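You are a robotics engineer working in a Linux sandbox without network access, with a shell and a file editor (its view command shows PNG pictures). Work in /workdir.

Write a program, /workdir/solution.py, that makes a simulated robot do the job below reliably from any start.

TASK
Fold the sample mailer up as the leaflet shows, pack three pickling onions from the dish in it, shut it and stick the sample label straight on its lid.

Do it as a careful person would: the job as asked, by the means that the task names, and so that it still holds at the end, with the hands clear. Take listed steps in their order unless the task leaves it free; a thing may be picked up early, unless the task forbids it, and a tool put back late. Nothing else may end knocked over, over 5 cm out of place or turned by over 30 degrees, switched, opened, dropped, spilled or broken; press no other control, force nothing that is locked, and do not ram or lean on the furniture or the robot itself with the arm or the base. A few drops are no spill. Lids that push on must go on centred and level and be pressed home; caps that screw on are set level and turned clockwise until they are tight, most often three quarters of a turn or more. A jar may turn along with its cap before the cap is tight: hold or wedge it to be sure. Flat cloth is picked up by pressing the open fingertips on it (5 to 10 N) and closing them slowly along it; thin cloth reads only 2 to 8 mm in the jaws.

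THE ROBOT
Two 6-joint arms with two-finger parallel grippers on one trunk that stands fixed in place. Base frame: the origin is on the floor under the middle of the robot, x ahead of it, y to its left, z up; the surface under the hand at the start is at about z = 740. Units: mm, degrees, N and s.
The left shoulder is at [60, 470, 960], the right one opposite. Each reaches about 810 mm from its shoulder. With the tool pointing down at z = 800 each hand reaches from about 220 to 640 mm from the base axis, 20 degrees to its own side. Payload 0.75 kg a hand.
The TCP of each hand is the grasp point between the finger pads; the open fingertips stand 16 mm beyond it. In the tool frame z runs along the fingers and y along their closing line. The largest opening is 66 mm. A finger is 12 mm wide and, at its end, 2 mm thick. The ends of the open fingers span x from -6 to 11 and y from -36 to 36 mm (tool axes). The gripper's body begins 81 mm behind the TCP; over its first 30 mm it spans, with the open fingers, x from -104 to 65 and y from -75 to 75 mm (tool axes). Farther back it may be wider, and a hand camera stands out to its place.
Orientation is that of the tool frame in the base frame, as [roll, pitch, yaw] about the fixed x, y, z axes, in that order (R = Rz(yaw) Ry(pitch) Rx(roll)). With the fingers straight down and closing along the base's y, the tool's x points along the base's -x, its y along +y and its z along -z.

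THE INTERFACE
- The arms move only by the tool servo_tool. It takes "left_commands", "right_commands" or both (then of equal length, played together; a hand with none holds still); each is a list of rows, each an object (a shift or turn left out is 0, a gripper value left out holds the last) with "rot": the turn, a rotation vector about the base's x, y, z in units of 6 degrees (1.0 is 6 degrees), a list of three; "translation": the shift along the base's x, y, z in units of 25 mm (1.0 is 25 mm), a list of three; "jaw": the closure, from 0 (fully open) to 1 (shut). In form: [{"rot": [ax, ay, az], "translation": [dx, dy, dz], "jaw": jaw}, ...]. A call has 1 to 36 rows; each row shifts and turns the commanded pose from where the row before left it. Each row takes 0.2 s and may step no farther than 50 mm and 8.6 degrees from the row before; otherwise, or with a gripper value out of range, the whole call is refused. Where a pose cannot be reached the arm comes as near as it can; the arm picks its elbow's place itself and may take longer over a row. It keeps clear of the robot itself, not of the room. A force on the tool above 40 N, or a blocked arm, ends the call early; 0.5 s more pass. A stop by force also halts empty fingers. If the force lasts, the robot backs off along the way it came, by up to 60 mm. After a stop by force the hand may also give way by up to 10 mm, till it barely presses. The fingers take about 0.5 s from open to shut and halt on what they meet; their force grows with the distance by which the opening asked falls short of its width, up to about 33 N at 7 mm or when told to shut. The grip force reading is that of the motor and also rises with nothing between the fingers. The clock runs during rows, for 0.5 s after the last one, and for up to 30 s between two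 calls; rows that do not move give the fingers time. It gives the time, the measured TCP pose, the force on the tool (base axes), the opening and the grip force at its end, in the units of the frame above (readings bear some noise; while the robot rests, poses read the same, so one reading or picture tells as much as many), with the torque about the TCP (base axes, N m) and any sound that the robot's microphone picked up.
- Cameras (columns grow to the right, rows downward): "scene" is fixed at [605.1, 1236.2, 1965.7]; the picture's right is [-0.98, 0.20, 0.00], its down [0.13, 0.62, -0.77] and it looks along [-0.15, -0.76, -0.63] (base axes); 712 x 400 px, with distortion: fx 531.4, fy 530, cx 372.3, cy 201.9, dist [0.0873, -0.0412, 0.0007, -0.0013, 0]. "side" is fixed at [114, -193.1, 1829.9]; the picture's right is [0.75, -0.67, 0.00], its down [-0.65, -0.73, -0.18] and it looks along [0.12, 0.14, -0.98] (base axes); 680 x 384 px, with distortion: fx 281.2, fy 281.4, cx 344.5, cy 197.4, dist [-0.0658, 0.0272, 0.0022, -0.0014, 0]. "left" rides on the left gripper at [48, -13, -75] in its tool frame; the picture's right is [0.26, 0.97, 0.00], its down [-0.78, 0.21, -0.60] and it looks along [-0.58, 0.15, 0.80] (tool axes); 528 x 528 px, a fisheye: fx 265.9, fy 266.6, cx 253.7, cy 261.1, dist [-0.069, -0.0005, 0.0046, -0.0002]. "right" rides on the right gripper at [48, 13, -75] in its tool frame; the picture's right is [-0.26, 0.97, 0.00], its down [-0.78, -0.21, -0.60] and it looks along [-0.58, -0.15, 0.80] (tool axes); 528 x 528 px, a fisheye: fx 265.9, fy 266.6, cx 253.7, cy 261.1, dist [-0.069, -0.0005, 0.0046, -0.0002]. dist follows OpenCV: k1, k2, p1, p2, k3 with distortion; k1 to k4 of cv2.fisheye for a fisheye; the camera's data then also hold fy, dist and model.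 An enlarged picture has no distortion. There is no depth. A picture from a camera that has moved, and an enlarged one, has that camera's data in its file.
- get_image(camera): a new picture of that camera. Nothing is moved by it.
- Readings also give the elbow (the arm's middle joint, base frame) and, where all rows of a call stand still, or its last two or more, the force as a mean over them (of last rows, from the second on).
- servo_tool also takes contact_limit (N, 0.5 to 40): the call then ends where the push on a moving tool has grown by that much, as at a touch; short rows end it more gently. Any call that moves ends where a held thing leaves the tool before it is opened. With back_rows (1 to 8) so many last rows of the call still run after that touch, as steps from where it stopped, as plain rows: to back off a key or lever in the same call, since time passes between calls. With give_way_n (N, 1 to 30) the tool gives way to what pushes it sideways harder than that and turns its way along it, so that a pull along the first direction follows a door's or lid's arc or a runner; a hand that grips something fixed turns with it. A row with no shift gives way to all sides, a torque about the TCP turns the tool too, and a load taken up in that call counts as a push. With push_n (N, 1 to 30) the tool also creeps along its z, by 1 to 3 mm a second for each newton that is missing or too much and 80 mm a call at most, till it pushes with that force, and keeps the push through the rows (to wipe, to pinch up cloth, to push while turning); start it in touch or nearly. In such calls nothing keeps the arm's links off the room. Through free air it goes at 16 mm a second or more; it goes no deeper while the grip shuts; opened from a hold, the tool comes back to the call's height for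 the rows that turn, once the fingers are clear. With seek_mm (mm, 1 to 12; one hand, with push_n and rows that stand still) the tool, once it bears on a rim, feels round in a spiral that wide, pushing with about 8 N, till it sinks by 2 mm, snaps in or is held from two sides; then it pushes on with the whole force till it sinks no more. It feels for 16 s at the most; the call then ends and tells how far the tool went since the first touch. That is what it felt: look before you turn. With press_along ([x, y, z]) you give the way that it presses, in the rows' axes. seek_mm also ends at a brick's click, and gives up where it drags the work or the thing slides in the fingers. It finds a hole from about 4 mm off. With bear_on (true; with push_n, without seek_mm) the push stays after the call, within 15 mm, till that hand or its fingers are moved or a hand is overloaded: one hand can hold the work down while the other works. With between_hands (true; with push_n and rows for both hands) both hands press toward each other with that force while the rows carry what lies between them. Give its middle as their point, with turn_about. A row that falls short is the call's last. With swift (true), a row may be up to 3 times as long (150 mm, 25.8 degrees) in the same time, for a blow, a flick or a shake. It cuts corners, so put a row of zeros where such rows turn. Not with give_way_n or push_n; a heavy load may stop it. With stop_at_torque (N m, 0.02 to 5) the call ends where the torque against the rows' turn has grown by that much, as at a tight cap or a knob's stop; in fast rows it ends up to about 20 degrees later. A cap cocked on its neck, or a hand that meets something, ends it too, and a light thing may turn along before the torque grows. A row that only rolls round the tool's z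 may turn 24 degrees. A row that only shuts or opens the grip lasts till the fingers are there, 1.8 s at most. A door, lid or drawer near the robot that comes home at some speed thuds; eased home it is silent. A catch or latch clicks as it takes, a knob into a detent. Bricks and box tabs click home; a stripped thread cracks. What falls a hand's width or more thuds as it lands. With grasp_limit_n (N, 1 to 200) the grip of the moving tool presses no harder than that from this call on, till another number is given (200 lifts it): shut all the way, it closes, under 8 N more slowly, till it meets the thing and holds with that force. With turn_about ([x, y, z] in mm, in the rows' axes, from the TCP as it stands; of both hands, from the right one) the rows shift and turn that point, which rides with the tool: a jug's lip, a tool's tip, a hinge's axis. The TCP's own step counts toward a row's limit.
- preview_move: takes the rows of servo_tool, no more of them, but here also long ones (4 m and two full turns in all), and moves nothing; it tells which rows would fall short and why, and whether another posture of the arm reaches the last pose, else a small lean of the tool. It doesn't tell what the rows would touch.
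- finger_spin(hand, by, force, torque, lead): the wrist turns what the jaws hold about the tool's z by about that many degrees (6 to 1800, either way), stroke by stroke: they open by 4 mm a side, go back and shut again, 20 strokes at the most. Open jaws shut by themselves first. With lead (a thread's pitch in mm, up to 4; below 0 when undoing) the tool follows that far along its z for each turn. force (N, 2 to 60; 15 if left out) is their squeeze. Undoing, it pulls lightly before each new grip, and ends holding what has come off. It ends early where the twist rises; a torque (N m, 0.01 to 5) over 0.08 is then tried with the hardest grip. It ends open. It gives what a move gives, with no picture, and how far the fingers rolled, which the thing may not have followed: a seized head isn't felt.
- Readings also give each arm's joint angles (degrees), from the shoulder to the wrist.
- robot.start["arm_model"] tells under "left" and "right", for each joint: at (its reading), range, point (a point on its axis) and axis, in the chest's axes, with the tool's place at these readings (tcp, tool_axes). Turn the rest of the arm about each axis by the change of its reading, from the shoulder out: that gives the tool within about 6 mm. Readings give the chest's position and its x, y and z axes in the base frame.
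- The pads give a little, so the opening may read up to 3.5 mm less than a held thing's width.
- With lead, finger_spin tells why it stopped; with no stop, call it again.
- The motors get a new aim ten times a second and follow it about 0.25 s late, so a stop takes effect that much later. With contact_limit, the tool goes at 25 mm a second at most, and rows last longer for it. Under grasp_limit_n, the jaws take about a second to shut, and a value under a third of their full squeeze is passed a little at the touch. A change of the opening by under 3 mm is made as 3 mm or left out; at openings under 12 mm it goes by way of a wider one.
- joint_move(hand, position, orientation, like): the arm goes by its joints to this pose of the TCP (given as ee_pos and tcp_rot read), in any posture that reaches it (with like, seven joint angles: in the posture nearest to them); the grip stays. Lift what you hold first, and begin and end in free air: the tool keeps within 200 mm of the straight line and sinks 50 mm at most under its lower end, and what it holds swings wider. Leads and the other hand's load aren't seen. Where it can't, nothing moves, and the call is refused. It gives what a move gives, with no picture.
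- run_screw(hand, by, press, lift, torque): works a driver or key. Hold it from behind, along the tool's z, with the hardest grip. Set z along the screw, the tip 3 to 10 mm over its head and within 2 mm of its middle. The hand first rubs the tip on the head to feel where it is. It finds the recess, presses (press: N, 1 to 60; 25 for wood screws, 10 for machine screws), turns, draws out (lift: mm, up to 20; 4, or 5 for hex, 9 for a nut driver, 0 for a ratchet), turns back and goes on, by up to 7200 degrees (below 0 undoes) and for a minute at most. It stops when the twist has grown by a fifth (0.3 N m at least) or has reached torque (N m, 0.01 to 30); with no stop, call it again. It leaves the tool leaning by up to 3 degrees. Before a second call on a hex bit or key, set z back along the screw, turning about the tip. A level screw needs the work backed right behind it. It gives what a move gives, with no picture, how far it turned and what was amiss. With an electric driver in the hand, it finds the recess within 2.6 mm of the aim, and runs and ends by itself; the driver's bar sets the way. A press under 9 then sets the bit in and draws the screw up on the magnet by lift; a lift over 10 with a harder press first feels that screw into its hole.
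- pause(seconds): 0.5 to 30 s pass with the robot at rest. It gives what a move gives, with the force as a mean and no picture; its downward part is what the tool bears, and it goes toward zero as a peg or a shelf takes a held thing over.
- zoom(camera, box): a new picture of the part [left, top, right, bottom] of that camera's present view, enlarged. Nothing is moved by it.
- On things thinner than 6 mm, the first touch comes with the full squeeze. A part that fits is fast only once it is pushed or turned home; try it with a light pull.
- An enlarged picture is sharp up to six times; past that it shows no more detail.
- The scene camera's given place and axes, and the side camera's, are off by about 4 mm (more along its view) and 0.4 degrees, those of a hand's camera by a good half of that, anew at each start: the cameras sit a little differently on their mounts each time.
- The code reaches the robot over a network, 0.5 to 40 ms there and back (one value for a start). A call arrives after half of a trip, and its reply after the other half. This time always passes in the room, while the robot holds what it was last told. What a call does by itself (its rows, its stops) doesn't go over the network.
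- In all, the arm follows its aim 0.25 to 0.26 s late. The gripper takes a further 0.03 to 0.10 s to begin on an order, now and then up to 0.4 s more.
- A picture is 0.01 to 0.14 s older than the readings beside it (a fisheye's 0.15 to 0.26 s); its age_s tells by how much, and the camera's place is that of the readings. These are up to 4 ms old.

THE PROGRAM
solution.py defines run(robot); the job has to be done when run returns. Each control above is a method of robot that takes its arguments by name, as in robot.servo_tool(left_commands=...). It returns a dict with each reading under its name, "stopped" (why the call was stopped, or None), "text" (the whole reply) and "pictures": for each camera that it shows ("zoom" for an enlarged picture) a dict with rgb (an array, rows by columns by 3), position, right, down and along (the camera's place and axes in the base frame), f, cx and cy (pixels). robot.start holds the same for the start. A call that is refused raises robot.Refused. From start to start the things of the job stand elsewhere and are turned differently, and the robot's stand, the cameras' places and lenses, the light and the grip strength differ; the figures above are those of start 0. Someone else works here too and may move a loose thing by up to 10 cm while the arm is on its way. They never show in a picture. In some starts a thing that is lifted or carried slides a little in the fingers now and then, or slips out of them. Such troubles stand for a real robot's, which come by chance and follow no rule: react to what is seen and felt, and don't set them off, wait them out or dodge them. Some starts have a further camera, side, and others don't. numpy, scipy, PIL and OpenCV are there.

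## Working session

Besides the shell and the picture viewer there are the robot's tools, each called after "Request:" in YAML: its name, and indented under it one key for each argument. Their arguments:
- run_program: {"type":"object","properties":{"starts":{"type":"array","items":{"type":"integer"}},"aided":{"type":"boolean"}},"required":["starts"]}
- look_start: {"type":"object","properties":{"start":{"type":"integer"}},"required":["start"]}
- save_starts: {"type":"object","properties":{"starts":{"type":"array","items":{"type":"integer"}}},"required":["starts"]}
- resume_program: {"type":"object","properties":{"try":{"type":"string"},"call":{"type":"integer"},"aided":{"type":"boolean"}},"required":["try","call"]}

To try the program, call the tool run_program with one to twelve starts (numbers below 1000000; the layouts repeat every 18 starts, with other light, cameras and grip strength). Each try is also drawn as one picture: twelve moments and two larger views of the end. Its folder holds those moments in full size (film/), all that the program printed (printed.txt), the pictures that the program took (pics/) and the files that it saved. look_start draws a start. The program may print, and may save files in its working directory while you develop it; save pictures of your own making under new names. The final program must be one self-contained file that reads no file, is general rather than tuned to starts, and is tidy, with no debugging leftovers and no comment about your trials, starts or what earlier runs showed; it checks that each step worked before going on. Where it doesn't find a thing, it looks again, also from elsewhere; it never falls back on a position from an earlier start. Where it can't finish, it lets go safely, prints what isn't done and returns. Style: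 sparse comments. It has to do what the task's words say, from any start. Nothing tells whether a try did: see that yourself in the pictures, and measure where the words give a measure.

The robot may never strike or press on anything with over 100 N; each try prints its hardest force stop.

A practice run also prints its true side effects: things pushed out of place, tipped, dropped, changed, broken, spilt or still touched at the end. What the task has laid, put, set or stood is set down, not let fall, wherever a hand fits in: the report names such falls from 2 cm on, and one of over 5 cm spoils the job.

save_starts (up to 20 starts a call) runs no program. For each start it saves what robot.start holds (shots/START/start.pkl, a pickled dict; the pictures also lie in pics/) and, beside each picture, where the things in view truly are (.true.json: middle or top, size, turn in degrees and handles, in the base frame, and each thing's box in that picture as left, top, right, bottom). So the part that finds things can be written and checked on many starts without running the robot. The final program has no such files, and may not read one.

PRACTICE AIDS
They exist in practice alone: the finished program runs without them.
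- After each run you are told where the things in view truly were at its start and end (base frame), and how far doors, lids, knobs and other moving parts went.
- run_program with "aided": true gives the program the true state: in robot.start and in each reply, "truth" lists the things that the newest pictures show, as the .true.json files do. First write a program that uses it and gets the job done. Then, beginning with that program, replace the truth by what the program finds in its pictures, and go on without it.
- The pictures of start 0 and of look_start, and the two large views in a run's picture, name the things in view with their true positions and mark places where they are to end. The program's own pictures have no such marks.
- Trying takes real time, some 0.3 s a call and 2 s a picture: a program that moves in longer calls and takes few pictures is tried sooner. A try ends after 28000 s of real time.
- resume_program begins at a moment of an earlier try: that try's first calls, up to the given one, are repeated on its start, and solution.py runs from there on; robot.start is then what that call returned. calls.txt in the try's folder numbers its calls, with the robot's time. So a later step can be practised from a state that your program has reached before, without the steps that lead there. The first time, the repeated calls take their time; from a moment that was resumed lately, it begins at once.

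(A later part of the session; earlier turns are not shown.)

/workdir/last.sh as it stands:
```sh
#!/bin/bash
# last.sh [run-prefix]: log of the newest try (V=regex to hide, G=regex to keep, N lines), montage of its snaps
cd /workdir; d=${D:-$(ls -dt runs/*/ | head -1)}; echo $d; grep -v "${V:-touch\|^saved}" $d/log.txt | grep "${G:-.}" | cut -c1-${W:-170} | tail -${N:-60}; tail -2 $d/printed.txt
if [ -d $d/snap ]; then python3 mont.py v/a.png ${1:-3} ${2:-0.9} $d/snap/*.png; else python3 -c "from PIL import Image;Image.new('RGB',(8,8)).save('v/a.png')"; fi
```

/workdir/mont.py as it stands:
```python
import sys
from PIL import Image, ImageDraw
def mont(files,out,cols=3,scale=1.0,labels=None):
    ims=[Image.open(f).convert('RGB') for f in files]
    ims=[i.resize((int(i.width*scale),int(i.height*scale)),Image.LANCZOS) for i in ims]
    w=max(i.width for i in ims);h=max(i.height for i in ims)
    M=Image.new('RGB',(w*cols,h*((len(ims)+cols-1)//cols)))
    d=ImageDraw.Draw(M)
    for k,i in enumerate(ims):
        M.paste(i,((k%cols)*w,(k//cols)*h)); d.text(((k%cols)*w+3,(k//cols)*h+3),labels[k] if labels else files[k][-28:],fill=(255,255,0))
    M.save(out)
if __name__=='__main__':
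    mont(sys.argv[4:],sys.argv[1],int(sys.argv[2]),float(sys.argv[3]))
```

```bash
cd /workdir; V="touch\|^saved\|^    " N=70 W=200 ./last.sh 3 0.9
```

```text
runs/116_start0/
bring sideL [380.  -42.5 -90. ] [ 8.  27.5  4. ]
look1 confirm [378 -25 -90] err [-6.1 -0.3 -0.2] sup 365
look2 loosen [378 -26 -90] err [-5.7 -0.8 -0.3] sup 328 topL=1/-0~5 innerL=-0/-0~6
look3 loosen [379 -26 -91] err [-5.3 -0.1 -0.5] sup 305 topL=4/4~5 innerL=21/22~6
swept o74 t12 i36 at [384, -26, -90] 
look4 loosen [379 -26 -90] err [-5.1  0.3 -0.5] sup 290 outerL=33/nan~1 innerL=23/23~3
out o33 t6 i23 f80 b85 at [384, -26, -90] 
up o91 t8 i23 f80 b83 at [384, -26, -90] 
ridge [-2.  -0.2  1.7] [-8.5 11.4 10.9] o95 t20 i30 f80 b82 at [384, -26, -90] 
ridge [ 3.  -0.2  4.2] [-5.5  5.8 12.4] o101 t26 i32 f74 b74 at [384, -26, -90] 
ridge [ 3.4 -0.4  3.6] [ 0.2 -0.3 17. ] o103 t39 i28 f71 b71 at [384, -26, -90] 
ridge [ 2.9 -0.8  3.4] [-2.2  0.6 20.3] o104 t38 i26 f70 b69 at [384, -26, -90] 
ridge [ 2.9 -0.7  4.2] [ 0.1  0.  24.8] o104 t38 i26 f68 b68 at [384, -26, -90] 
over o102 t26 i26 f67 b66 at [384, -26, -90] 
over o102 t34 i30 f66 b65 at [384, -26, -90] 
over o106 t57 i33 f65 b64 at [384, -26, -90] 
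over o107 t60 i30 f64 b65 at [384, -26, -90] 
over o108 t56 i35 f64 b65 at [384, -26, -90] 
STOP stopped in row 4 (left hand): the force on the tool passed its limit a
over o107 t53 i39 f63 b64 at [386, -27, -91] hands 36
pinch 29 o108 t43 i50 f64 b64 at [386, -27, -91] hands 34
pinch 30 o108 t53 i39 f64 b64 at [386, -27, -91] hands 27
STOP stopped in row 3 (left hand): the force on the tool passed its limit a
drag 33 [ 0.2 -3.6  2.1] o107 t51 i42 f65 b64 at [386, -27, -91] hands 25
STOP stopped in row 5 (left hand): the force on the tool passed its limit a
eased 24 o108 t56 i35 f63 b63 at [386, -27, -91] hands 27
off o72 t32 i25 f64 b64 at [386, -27, -91] 
up o88 t37 i28 f64 b64 at [386, -27, -91] 
ridge [ 4.  -1.7  3.4] [ 1.5 -1.5  5.5] o88 t43 i31 f64 b64 at [386, -27, -91] 
ridge [ 1.1 -1.7  0.6] [-5.7  6.  10.3] o88 t57 i45 f64 b64 at [386, -27, -91] 
ridge [ 1.9 -1.9  0.8] [-0.5  1.3 14.3] o89 t52 i57 f64 b64 at [386, -27, -91] 
ridge [ 1.6 -1.9  0.2] [ 3.9 -1.2 16.9] o90 t44 i75 f64 b64 at [386, -27, -91] 
ridge [ 1.4 -1.8  0.5] [ 1.   0.5 22.3] o90 t44 i77 f64 b64 at [386, -27, -91] 
over o87 t50 i62 f64 b64 at [386, -27, -91] 
over o86 t52 i63 f64 b64 at [386, -27, -91] 
over o88 t47 i80 f64 b64 at [386, -27, -91] 
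over o88 t44 i86 f64 b64 at [386, -27, -91] 
over o88 t41 i93 f64 b64 at [386, -27, -91] hands 38
over o89 t38 i100 f64 b64 at [386, -27, -91] hands 32
pinch 42 o89 t33 i108 f64 b64 at [383, -25, -89] r:rail-frontearR 12 hands 28
pinch 42 o89 t33 i107 f64 b64 at [383, -25, -89] r:rail-frontearR 12 hands 21
drag 41 [-2.8  0.8 24.9] o89 t33 i108 f64 b64 at [383, -25, -89] r:rail-frontearR 12 hands 21
eased 40 o89 t31 i109 f64 b64 at [383, -25, -89] r:rail-frontearR 12 hands 27
off o63 t31 i63 f64 b64 at [383, -25, -89] r:rail-frontearR 12
up o89 t29 i63 f65 b64 at [383, -25, -89] r:rail-frontearR 12
ridge [ 2.5 -2.4  0.2] [ 1.5 -0.3  4.6] o89 t29 i63 f65 b64 at [383, -25, -89] r:rail-frontearR 12
ridge [ 0.5 -2.2 -2.5] [-4.3  6.1  6.4] o91 t42 i80 f65 b64 at [383, -25, -89] r:rail-frontearR 12
ridge [ 1.  -1.9 -2.1] [-1.   1.7 14.4] o91 t45 i80 f65 b64 at [383, -25, -89] r:rail-frontearR 12
ridge [ 1.  -2.1 -1.6] [-2.8  3.  19.7] o91 t45 i80 f65 b64 at [383, -25, -89] r:rail-frontearR 12
ridge [ 1.1 -2.2 -1. ] [-3.1  3.4 22.2] o91 t45 i81 f65 b64 at [383, -25, -89] r:rail-frontearR 11
look5 run [377 -25 -89] err [-6.   0.9 -0.2] sup 214 outerL=59/63~2 topL=82/30 innerL=98/63
TIMES 259 cpu 7 {'servo_tool': (98, 233), 'zoom': (13, 8), 'get_image': (10, 8), 'pause': (2, 4)}
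```

```bash
cd /workdir
grep -n "def square" -A32 exp/h_fold_v1.py | cut -c1-170; grep -n "def roll" -A40 exp/h_fold_v1.py | cut -c1-170;  grep -n "def seat" -A14 exp/h_fold_v1.py | cut -c1-170; grep -v "touch\|^saved" runs/080_start7/log.txt | cut -c1-150 | head -30
```

```text
149:    def roll_pose(self, side, u, w, tilt, gap, pitch=0.0, inward=0.0, down=0.0):
150-        """The tip of the finger that is nearer the mailer's middle; the jaws lie across a side wall."""
151-        T = self.tool(side, vec(u, pitch / 3 - 5, w), turn(X, pitch) @ lean(tilt), -Y, -X, gap)
152-        return T, 1 - gap / 66, self.along(side, -vec(inward, 0, down))
153-
154-    def loosen(self, side):
155-        """Bends a side strip off the table and sweeps it upright once."""
156-        rig, hand, s = self.rig, self.hand(side), suffix(side)
157-        for v in (0, -5, 5, 0):
158-            self.scoop(side, (166.6, v), (1, 0), 67.7, 66, 4.5, height=75)
159-            self.look(**{"inner" + s: (0, 50), "top" + s: (0, 30)})
160-            if self.mailer.angles["inner" + s] + self.mailer.angles["top" + s] > 22:
161-                break
162-        else:
163-            raise Failed("a side wall won't come off the table")
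164-
165-        def ramp(u, w, tilt, force=0):
166-            return self.tool(side, vec(u, 0, w), lean(tilt), -Y, X), 0, self.along(side, -force * X)
167-
168-        rig.fly({hand: [ramp(238, 55, 12), ramp(232, 14, 16)]})
169-        for T in [ramp(207, 14, 28, 1)] + [ramp(*arc(a, 100), 28, 1) for a in range(15, 91, 15)]:
170-            rig.move({hand: [T]}, speed=7)
171-            rep(self, 'swept', 'outer' + s, 'top' + s, 'inner' + s)
172-        rig.move({hand: [ramp(*p) for p in ((*arc(70, 106), 25), (170, 95, 20), (200, 140, 15), (235, 140, 15))]}, speed=14)
173-        self.look(**{"outer" + s: (0, 50), "inner" + s: (10, 60)})
174-
175:    def roll(self, side):
176-        """Rolls a loosened strip over the ears and squeezes it till its tabs are in their slots."""
177-        rig, hand, s = self.rig, self.hand(side), suffix(side)
178-        N = ('outer' + s, 'top' + s, 'inner' + s, 'front', 'back')
179-
180-        def path(*points):
181-            return {hand: [self.roll_pose(side, *p) for p in points]}
182-
183-        rig.fly(path((225, 130, 25, 30), (215, 62, 38, 30), (195, 52, 38, 30), (*arc(28, 88), 38, 30)), within=1.5)
184-        rep(self, 'out', *N)
185-        rig.move(path((*arc(40, 74), 38, 30, 0, 1), (*arc(60, 74), 38, 45, 0, 1), (*arc(80, 74), 33, 58, 0, 2),
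186-                      (97, 75, 30, 58, 0, 3)), speed=4, spin=4)
187-        rep(self, 'up', *N)
188-        # Pressing close to the inner crease makes the top crease give instead.
189-        for p in ((93, 74, 30, 58, 0, 3, 2), (90, 71, 30, 58, 0, 3, 4), (88, 67, 28, 58, 5, 2, 5),
190-                  (87, 63, 25, 58, 10, 1, 5), (86, 58, 20, 58, 16, 0, 4)):
191-            rig.move(path(p, p), speed=3, spin=4)
192-            rep(self, 'break', *N)
193-        rig.move(path((76, 50, 10, 50, 22), (60, 34, 0, 48, 26), (56, 16, 0, 48, 26)), speed=4, spin=4)
194-        rep(self, 'wide', *N, pic=(side * 70, 0, 40), size=200)
195-        for gap in (38, 28, 20, 13, 4):
196-            rig.move(path(*[(min(91, 100 - gap), 16, 0, gap, 26)] * 3), speed=4, grasp_limit_n=25)
197-            rep(self, 'pinch %.0f' % hand.width, *N)
198-        rig.move(path(*[(80, 16, 0, 32, 26)] * 4, (80, 95, 0, 32, 26)), speed=8, grasp_limit_n=200)
199-        self.expect(**{"outer" + s: 90, "top" + s: 90, "inner" + s: 90})
200-
201-    def seat(self, side):
202-        """Presses on a rolled wall so that its tabs click home."""
203-        hand, T = self.hand(side), self.tool(side, vec(80, 0, 72), lean(72, -5), facing(72, -5, -90))
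204-        self.go(side, shifted(T, (0, 0, 22)), 1 - 30 / 66, 120)
205-        self.touch({hand: T}, 8)
206-        self.press({hand: hand.aimed}, 16)
207-        self.rig.move({hand: [(shifted(T, (0, 0, 25)), None, np.zeros(3))]}, speed=8)
208-
209-    def carry(self, side, place):
210-        """Takes the mailer by a finished side wall, slides it to a place and holds it down there."""
211-        rig, hand = self.rig, self.hand(side)
212-        self.go(side, *self.roll_pose(side, 74, 90, 0, 40, 26)[:2], 110)
213-        rig.fly({hand: [self.roll_pose(side, 74, 30, 0, 40, 26)]}, within=1.5)
214-        rig.move({hand: [self.roll_pose(side, 92, 30, 0, 4, 26)] * 5}, grasp_limit_n=15)
215-        self.mailer.place = np.array(place, float)
201:    def seat(self, side):
202-        """Presses on a rolled wall so that its tabs click home."""
203-        hand, T = self.hand(side), self.tool(side, vec(80, 0, 72), lean(72, -5), facing(72, -5, -90))
204-        self.go(side, shifted(T, (0, 0, 22)), 1 - 30 / 66, 120)
205-        self.touch({hand: T}, 8)
206-        self.press({hand: hand.aimed}, 16)
207-        self.rig.move({hand: [(shifted(T, (0, 0, 25)), None, np.zeros(3))]}, speed=8)
208-
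209-    def carry(self, side, place):
210-        """Takes the mailer by a finished side wall, slides it to a place and holds it down there."""
211-        rig, hand = self.rig, self.hand(side)
212-        self.go(side, *self.roll_pose(side, 74, 90, 0, 40, 26)[:2], 110)
213-        rig.fly({hand: [self.roll_pose(side, 74, 30, 0, 40, 26)]}, within=1.5)
214-        rig.move({hand: [self.roll_pose(side, 92, 30, 0, 4, 26)] * 5}, grasp_limit_n=15)
215-        self.mailer.place = np.array(place, float)
out w 30 g 0.1 err [-0.9  0.2  0.3][] outerL=31 topL=7 innerL=33 front=92 back=92 at [423, -72, 741, -80, 0] r:rail-wingR 4
eased 40 w 30 g 0.0 err [-0.6  0.1  0.4][] outerL=29 topL=7 innerL=32 front=90 back=87 at [423, -72, 741, -80, 0] r:rail-wingR 3
up w 58 g 0.0 err [ 1.2 -1.3  1.3][] outerL=90 topL=8 innerL=34 front=90 back=87 at [423, -73, 741, -80, 0] r:rail-wingR 3
[93 74 30] w 58 g 0.2 err [ 1.  -0.9  1.6][] outerL=90 topL=17 innerL=40 front=90 back=87 at [423, -73, 741, -80, 0] r:rail-wingR 3
[90 71 30] w 58 g 0.0 err [ 2.  -0.6  2.1][] outerL=90 topL=45 innerL=42 front=90 back=87 at [423, -73, 741, -80, 0] r:rail-wingR 3
[88 67 28] w 58 g 2.1 err [ 2.1 -3.2 -1.4][] outerL=85 topL=79 innerL=46 front=90 back=87 at [423, -73, 741, -80, 0] r:rail-wingR 3
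[87 63 25] w 59 g 2.1 err [ 3.3 -4.7 -1. ][] outerL=87 topL=79 innerL=60 front=90 back=87 at [423, -73, 741, -80, 0] r:rail-wingR 3
[86 58 20] w 58 g 1.9 err [ 5.3 -6.   0.9][] outerL=88 topL=81 innerL=62 front=90 back=87 at [423, -73, 741, -80, 0] r:rail-wingR 3
[84 50 14] w 40 g 1.3 err [ 3.5 -6.3 -1.6][] outerL=88 topL=82 innerL=62 front=90 back=87 at [421, -64, 741, -81, 0] r:rail-wingR -2
[80 40  6] w 24 g 2.8 err [-2.1  1.   0.5][] outerL=90 topL=88 innerL=65 front=90 back=87 at [424, -62, 741, -83, 0] r:rail-wingR -2
pinch w 19 g 13.9 err [0.7 2.5 9.7][] outerL=90 topL=92 innerL=70 front=89 back=87 at [425, -66, 741, -83, 0] r:rail-wingR -1
down w 20 g 16.4 err [ 0.9  2.6 13. ][] outerL=90 topL=92 innerL=70 front=89 back=87 at [425, -66, 741, -83, 0] r:rail-wingR -1
open w 23 g 5.7 err [ 0.3 -4.  -1.4][] outerL=89 topL=90 innerL=74 front=89 back=87 at [423, -62, 742, -83, 1] r:rail-wingR -2
open w 50 g 0.9 err [ 1.  -3.3  0.6][] outerL=88 topL=85 innerL=63 front=89 back=87 at [423, -62, 741, -83, 0] r:rail-wingR -2
```

```bash
cd /workdir && f=runs/080_start7/solution.py; grep -n "def square" -A26 $f | cut -c1-170; tail -22 $f | cut -c1-170; for d in runs/112_start*; do echo $d; grep -v "touch\|^saved\|^    " $d/log.txt | grep "^==\|^bear\|^over\|^nudged\|attempt\|ear[LR] " | cut -c1-150 | sed 's/err \[[^]]*\] //; s/at \[[^]]*\]//' | head -36; done
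```

```text
977:    def square(self, side):
978-        """Draws the front and back walls upright by pressing on one side's ears and closing the fingers."""
979-        rig, hand = self.rig, self.hand(side)
980-        for gap in (22, 32):
981-            rig.fly({hand: [self.ear_pose(side, 64, 86, 66)]}, within=1.5)
982-            self.touch({hand: self.ear_pose(side, 64, 71, 66)[0]}, 14)
983-            rig.move({hand: [self.ear_pose(side, *p, 16) for p in ((60, 71, 66), (58, 69, 46), (58, 67.5, gap))]}, speed=3)
984-            ears(self)
985-            if gap < 30:
986-                rig.move({hand: [self.ear_pose(side, 60, 82, gap)]}, speed=5)
987-
988-    def pinch(self, side):
989-        rig, hand, s = self.rig, self.hand(side), suffix(side)
990-        for p in ((57, 79, 30, 50), (58, 66, 20, 45), (66, 44, 8, 35), (76, 32, 4, 24), (86, 28, 0, 13), (91, 28, 0, 4)):
991-            rig.move({hand: [self.roll_pose(side, *p, 0, 26)] * 2}, speed=4, spin=4, grasp_limit_n=20)
992-            rep(self, 'pinch', 'outer' + s, 'top' + s, 'inner' + s, 'backear' + s)
993-            log(hand.width, rig.reply.get(hand.name + '_grasp_force'), 'click' in rig.reply.get('text', ''))
994-        for w in (24, 18):
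995-            rig.move({hand: [(self.roll_pose(side, 91, w, 0, 4, 0, 26)[0], None, -12 * Z)] * 2}, speed=3)
996-            rep(self, 'down', 'outer' + s, 'top' + s, 'inner' + s, 'backear' + s)
997-            log(hand.width, rig.reply.get(hand.name + '_grasp_force'), 'click' in rig.reply.get('text', ''))
998-
999-import pickle, os
1000-LOG = None
1001-def log(*a):
1002-    global LOG
1003-    if LOG is None:
    rr=g.robot.zoom(camera=cam,box=[int(max(0,c[0]-r)),int(max(0,c[1]-r)),int(min(527,c[0]+r)),int(min(527,c[1]+r))]);im=np.ascontiguousarray(rr['pictures']['zoom']['rgb'
    cv2.putText(im,tag,(5,18),0,.6,(255,255,0),1,cv2.LINE_AA);snap.n=getattr(snap,'n',0)+1
    os.makedirs('snap',exist_ok=True);Image.fromarray(im).save(f'snap/{snap.n:03d}_{tag}_{cam}.png')
def sounds(g): return [l for l in g.reply['text'].split('\n') if 'sound' in l.lower() or 'click' in l]

def run(robot):
    b=load(robot,'/workdir/runs/076_start7/s9.pkl',Folder);g=b.rig;L,R=g.hands;sync(b)
    N=('outerL','topL','innerL','front','back')
    def at(u,w,tilt,gap=58,f=0,pitch=0,down=0):
        T,j,F=b.roll_pose(-1,u,w,tilt,gap,f,pitch);return T,j,F-down*Z
    def say(tag):
        rep(b,tag+' w %.0f g %.1f err %s'%(L.width,g.reply.get('left_grasp_force'),b.mailer.T[:3,:3].T@(L.T-L.aimed)[:3,3])+str(sounds(g)),*N)
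    g.fly({L:[at(195,60,38,30),at(*arc(28,88),38,30)]},within=1.5);sync(b);say('out')
    g.move({R:[(R.aimed,1-40/66,R.push*0.6)]*3},speed=3);sync(b);say('eased %.0f'%R.width)
    g.move({L:[at(*p) for p in ((*arc(40,74),38,30,1),(*arc(60,74),38,45,1),(*arc(80,74),33,58,2),(97,75,30,58,3))]},speed=4,spin=4);say('up')
    for p in ((93,74,30,58,3,0,2),(90,71,30,58,3,0,4),(88,67,28,58,2,5,5),(87,63,25,58,1,10,5),(86,58,20,58,0,16,4),(84,50,14,40,0,24,2),(80,40,6,24,0,26)):
        g.move({L:[at(*p)]*2},speed=3,spin=4);say(str(np.round(p[:3])))
    g.move({L:[at(86,32,0,13,0,26)]*3+[at(91,28,0,4,0,26)]*6},speed=4,grasp_limit_n=15);say('pinch')
    g.move({L:[(at(91,22,0,4,0,26)[0],None,-12*Z)]*2},speed=3);say('down')
    keep(b,'s10')
    g.move({L:[b.roll_pose(-1,85,24,0,22,0,26)]*4},speed=5,grasp_limit_n=200);say('open')
    g.move({L:[b.roll_pose(-1,70,24,0,50,0,26)]*3},speed=5);say('open')
runs/112_start0
== 1 raise_back
over wingR=5 backearR=0 lid=2 back=37  
look9 attempt [295 -27 -92] sup 528 back=59/nan~0 backearR=-0/nan~2 backearL=-1/0~1
== 2 raise_front
over front=139 back=51 frontearR=-7  l:rail-front -1
look15 attempt [384 -21 -90] sup 591 front=72/nan~1 back=51/nan~0 frontearR=-1/-0~1 frontearL=-2/-0~1
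== 3 raise_front
over front=138 back=51 frontearR=-5  l:rail-front -0
look17 attempt [386 -19 -88] sup 615 front=75/nan~1 back=51/nan~0 frontearR=-1/-1~1 frontearL=-2/-1~1
== 4 raise_front
over front=140 back=51 frontearR=-10  l:rail-front 1
look19 attempt [387 -17 -87] sup 609 front=78/nan~1 back=51/nan~0 frontearR=-2/-1~1 frontearL=-2/-1~1
== 5 raise_front
over front=136 back=51 frontearR=-5  l:rail-front -2
look21 attempt [388 -15 -86] sup 607 front=79/nan~1 back=51/nan~0 frontearR=-2/-1~1 frontearL=-2/-1~1
== 6 square_back
over wingR=-6 backearR=-45 lid=-0 back=51  
look25 attempt [379 -24 -90] sup 508 back=86/nan~0 backearR=-20/nan~2 wingR=5/-0 backearL=-23/nan~1
== 7 earsL
frontearL frontearL=170 front=68 back=86  l:lump-wingL 12
backearL backearL=151 front=68 back=81  l:cam-frontearL 9
look29 attempt [380 -25 -90] sup 568 front=67/nan~1 back=80/nan~0 backearL=82/nan~2 frontearL=91/nan~3
== 8 earsR
frontearR frontearR=168 front=74 back=80  
backearR backearR=148 front=72 back=83  r:cam-frontearR 9
look33 attempt [379 -25 -90] sup 558 front=70/nan~1 back=82/nan~0 backearR=85/nan~2 frontearR=87/nan~5
== 9 square_walls
nudged front=80 back=92  l:cam-wingL 0
look35 attempt [378 -24 -90] sup 476 front=81/nan~1 back=89/nan~0
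== 10 square_walls
nudged front=80 back=92  l:cam-lid 0
look37 attempt [378 -25 -90] sup 470 front=81/nan~1 back=89/nan~0
== 11 side_wallL
look41 attempt [378 -28 -91] sup 368 outerL=49/50~1 topL=79/38~6 innerL=26/66~6
== 12 side_wallL
look43 attempt [388 -34 -95] sup 319 outerL=50/51~2 topL=80/27~7 innerL=27/72~7
runs/112_start14
== 1 raise_back
over wingR=7 backearR=0 lid=0 back=37  
look11 attempt [281  58 -90] sup 380 back=56/nan~0 backearR=-0/0~3 backearL=-2/nan~3
== 2 raise_front
over front=137 back=49 frontearR=-3  l:rail-front -1
look17 attempt [390  50 -91] sup 445 front=71/nan~1 back=48/nan~1 frontearR=0/2~2 frontearL=-2/-1~2
== 3 raise_front
over front=140 back=49 frontearR=-12  l:rail-front 1
look21 attempt [377  44 -90] sup 452 front=78/nan~1 back=48/nan~1 frontearR=-3/-1~2 frontearL=-2/-0~2
== 4 raise_front
over front=140 back=49 frontearR=-11  l:rail-front 1
look23 attempt [376  46 -90] sup 409 front=83/nan~2 back=48/nan~1 frontearR=-3/-1~8 frontearL=-1/-0~5
== 5 square_back
over wingR=-4 backearR=-42 lid=-1 back=49  
look25 attempt [376  46 -90] sup 447 back=86/nan~0 backearR=-21/nan~2 backearL=-21/nan~2
== 6 earsL
frontearL frontearL=166 front=75 back=86  l:lump-wingL 11
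backearL backearL=144 front=75 back=79  l:cam-frontearL 11
look29 attempt [376  45 -90] sup 560 front=75/nan~1 back=79/nan~0 backearL=77/nan~2 frontearL=96/nan~5
== 7 earsL
backearL backearL=152 front=75 back=74  l:cam-frontearL 10
look32 attempt [375  43 -90] sup 558 front=74/nan~1 back=74/nan~0 backearL=85/nan~2 frontearL=95/nan~4
== 8 earsR
frontearR frontearR=169 front=70 back=74  
backearR backearR=150 front=68 back=81  r:cam-frontearR 9
look36 attempt [375  42 -90] sup 582 front=66/nan~1 back=81/nan~0 backearR=84/nan~3 frontearR=94/nan~4
== 9 square_walls
nudged front=81 back=92  l:cam-wingL 1
look38 attempt [375  42 -90] sup 516 front=82/nan~1 back=88/nan~0
== 10 square_walls
nudged front=81 back=92  l:cam-wingL 1
look40 attempt [373  43 -90] sup 516 front=82/nan~1 back=88/nan~0
== 11 side_wallL
look46 attempt [380  11 -91] sup 323 outerL=53/51~1 topL=84/41~6 innerL=23/65~6
== 12 side_wallL
look48 attempt [387   6 -93] sup 313 outerL=52/52~1 topL=83/31~6 innerL=22/70~6
runs/112_start7
== 1 raise_back
over wingR=9 backearR=0 lid=0 back=38  
look9 attempt [291 -16 -88] sup 383 back=58/nan~0 backearR=-0/0~2 backearL=-1/0~2
== 2 raise_front
over front=140 back=51 frontearR=-10  l:rail-front 1
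look15 attempt [394 -29 -89] sup 533 front=71/nan~1 back=50/nan~0 frontearR=-1/-0~1 frontearL=-2/-1~2
== 3 raise_front
over front=141 back=51 frontearR=-12  l:rail-front 2
look19 attempt [377 -29 -88] sup 542 front=77/nan~1 back=50/nan~0 frontearR=-2/-1~1 frontearL=-2/-1~2
== 4 raise_front
over front=141 back=51 frontearR=-11  l:rail-front 2
look21 attempt [377 -25 -87] sup 527 front=79/nan~1 back=50/nan~0 frontearR=-2/-1~1 frontearL=-2/-1~1
== 5 raise_front
over front=140 back=51 frontearR=-10  l:rail-front 1
look23 attempt [376 -20 -86] sup 498 front=80/nan~1 back=50/nan~0 frontearR=-1/-1~2 frontearL=-2/-1~1
== 6 square_back
over wingR=3 backearR=-29 lid=-1 back=51  
look27 attempt [380 -32 -89] sup 441 back=82/nan~0 backearR=-11/nan~2 backearL=-13/nan~2
== 7 square_back
over wingR=-10 backearR=-68 lid=-1 back=51  
look29 attempt [380 -32 -89] sup 329 back=92/nan~0 backearR=-32/nan~2 wingR=10/-2 backearL=-35/nan~2
== 8 earsL
frontearL frontearL=166 front=75 back=91  l:lump-wingL 5 r:cam-lid 12
backearL backearL=18 front=75 back=92  l:rail-wingL 4 r:cam-lid 9
look33 attempt [373 -38 -84] sup 449 front=73/nan~1 back=89/nan~0 wingR=10/-2 backearL=4/nan~2 frontearL=89/nan~5
== 9 earsL
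backearL backearL=149 front=75 back=87  l:cam-frontearL 10
look38 attempt [378 -50 -90] sup 478 front=73/nan~1 back=87/nan~0 wingR=10/-2 backearL=79/nan~4 frontearL=88/nan~4
== 10 earsR
frontearR frontearR=164 front=77 back=87  r:lump-wingR 11
backearR backearR=149 front=77 back=86  r:cam-frontearR 10
look44 attempt [383 -22 -89] sup 458 front=75/nan~1 back=86/nan~0 backearR=85/nan~3 frontearR=96/nan~5 wingR=10/2
== 11 square_walls
nudged front=82 back=92  l:cam-wingL 1
look46 attempt [382 -22 -89] sup 400 front=80/nan~1 back=90/nan~1 wingR=10/2
== 12 square_walls
```

```bash
cd /workdir && sed -n '528,531p;620,625p' runs/114_start0/calls.txt | cut -c1-150; for d in runs/112_start0 runs/112_start7; do grep "^saved" $d/log.txt | tr '\n' ' '; echo; done; awk '{print $4}' runs/112_start0/calls.txt | sort | uniq -c | sort -rn | head; grep -v "touch\|^saved\|^    " runs/112_start0/log.txt | cut -c1-140 | sed -n 1,32p
```

```text
528 678.8 s servo_tool
529 685.0 s servo_tool
530 686.1 s pause
531 692.7 s servo_tool
620 816.5 s zoom
621 816.5 s get_image
622 816.6 s get_image
saved s1 t 39.1 saved s2 t 172.9 saved s3 t 252.5 saved s4 t 296.3 saved s5 t 338.5 saved s6 t 381.0 saved s7 t 452.2 saved s8 t 517.4 saved s9 t 577.8 saved s10 t 632.7 saved s11 t 685.0 saved s12 t 786.1 saved s13 t 851.4 
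saved s1 t 42.3 saved s2 t 179.0 saved s3 t 263.7 saved s4 t 330.0 saved s5 t 370.9 saved s6 t 410.9 saved s7 t 478.3 saved s8 t 531.2 saved s9 t 596.5 saved s10 t 667.8 saved s11 t 759.7 saved s12 t 815.9 saved s13 t 869.8 saved s14 t 989.1 saved s15 t 1057.8 
    502 servo_tool
    119 get_image
    100 zoom
      6 pause
changed 0.0000
calib [283.1  25.1 -59. ] 2258.2 3.9 (288.0, 25.0, 741.0, -59.0, 0) [ 0.3 -1.   0.9  1.1 -0.1 -0.   1.3 -1.8  0.4  0.1 -0.1 -0. ] [-1.  -0.3
onions [array([285.4, 311.6, 763. ]), array([437. , 292.7, 763. ]), array([362. , 301.4, 763. ])]
label [ 308. -435.   27.] 0.8
look1 survey [283  26 -59] err [-5.2  0.6 -0.1] sup 532
== 1 raise_back
bring back [295.  -25.6 -90. ] [ 8.  39.4  4. ]
look2 confirm [283  25 -59] err [-4.8  0.1  0.1] sup 500
look3 bring [298 -33 -93] err [-5.7  2.2 -0.6] sup 750
bring back [295.  -25.6 -90. ] [ 8.  39.4  4. ]
look4 confirm [300 -35 -93] err [-4.5  0.2 -0.6] sup 577
look5 lift_back [301 -34 -92] err [-4.4  0.2 -0.5] sup 547 wingR=11/9~2
look6 confirm [300 -32 -92] err [-4.3  1.  -0.3] sup 625
look7 lift_back [298 -27 -92] err [-4.4  0.7 -0.2] sup 637 back=38/37~0
look8 confirm [297 -28 -92] err [-5.2 -0.  -0.1] sup 575
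over wingR=5 backearR=0 lid=2 back=37 at [302, -30, 742, -92, 0] 
look9 attempt [295 -27 -92] err [-5.9  1.  -0.1] sup 528 back=59/nan~0 backearR=-0/nan~2 backearL=-1/0~1
== 2 raise_front
bring front [380.  -26.7 -90. ] [ 8.  29.8  4. ]
look10 confirm [295 -27 -92] err [-5.8  1.  -0. ] sup 484
look11 bring [384 -25 -90] err [-5.9  1.7 -0.2] sup 673
bring front [380.  -26.7 -90. ] [ 8.  29.8  4. ]
look12 confirm [384 -26 -90] err [-5.7  0.6 -0.3] sup 612
look13 rock [385 -27 -90] err [-6.5 -0.6 -0.3] sup 571 back=37/52~0 tilt=15/15~1
under front=0 back=52 at [392, -26, 757, -90, 15] r:table 11
released front=0 back=52 at [392, -26, 755, -90, 13] r:table 11
pressed front=9 back=52 frontearR=18 at [390, -27, 746, -90, 5] r:table 10
look14 lift_front [386 -27 -90] err [-4.3 -0.1 -0.4] sup 445 front=15/9~2 back=47/52~0 frontearR=20/18~8
over front=139 back=51 frontearR=-7 at [392, -23, 741, -89, 0] l:rail-front -1
look15 attempt [384 -21 -90] err [-5.9 -0.   0.3] sup 591 front=72/nan~1 back=51/nan~0 frontearR=-1/-0~1 frontearL=-2/-0~1
== 3 raise_front
bring front [380.  -26.7 -90. ] [ 8.  29.8  4. ]
```

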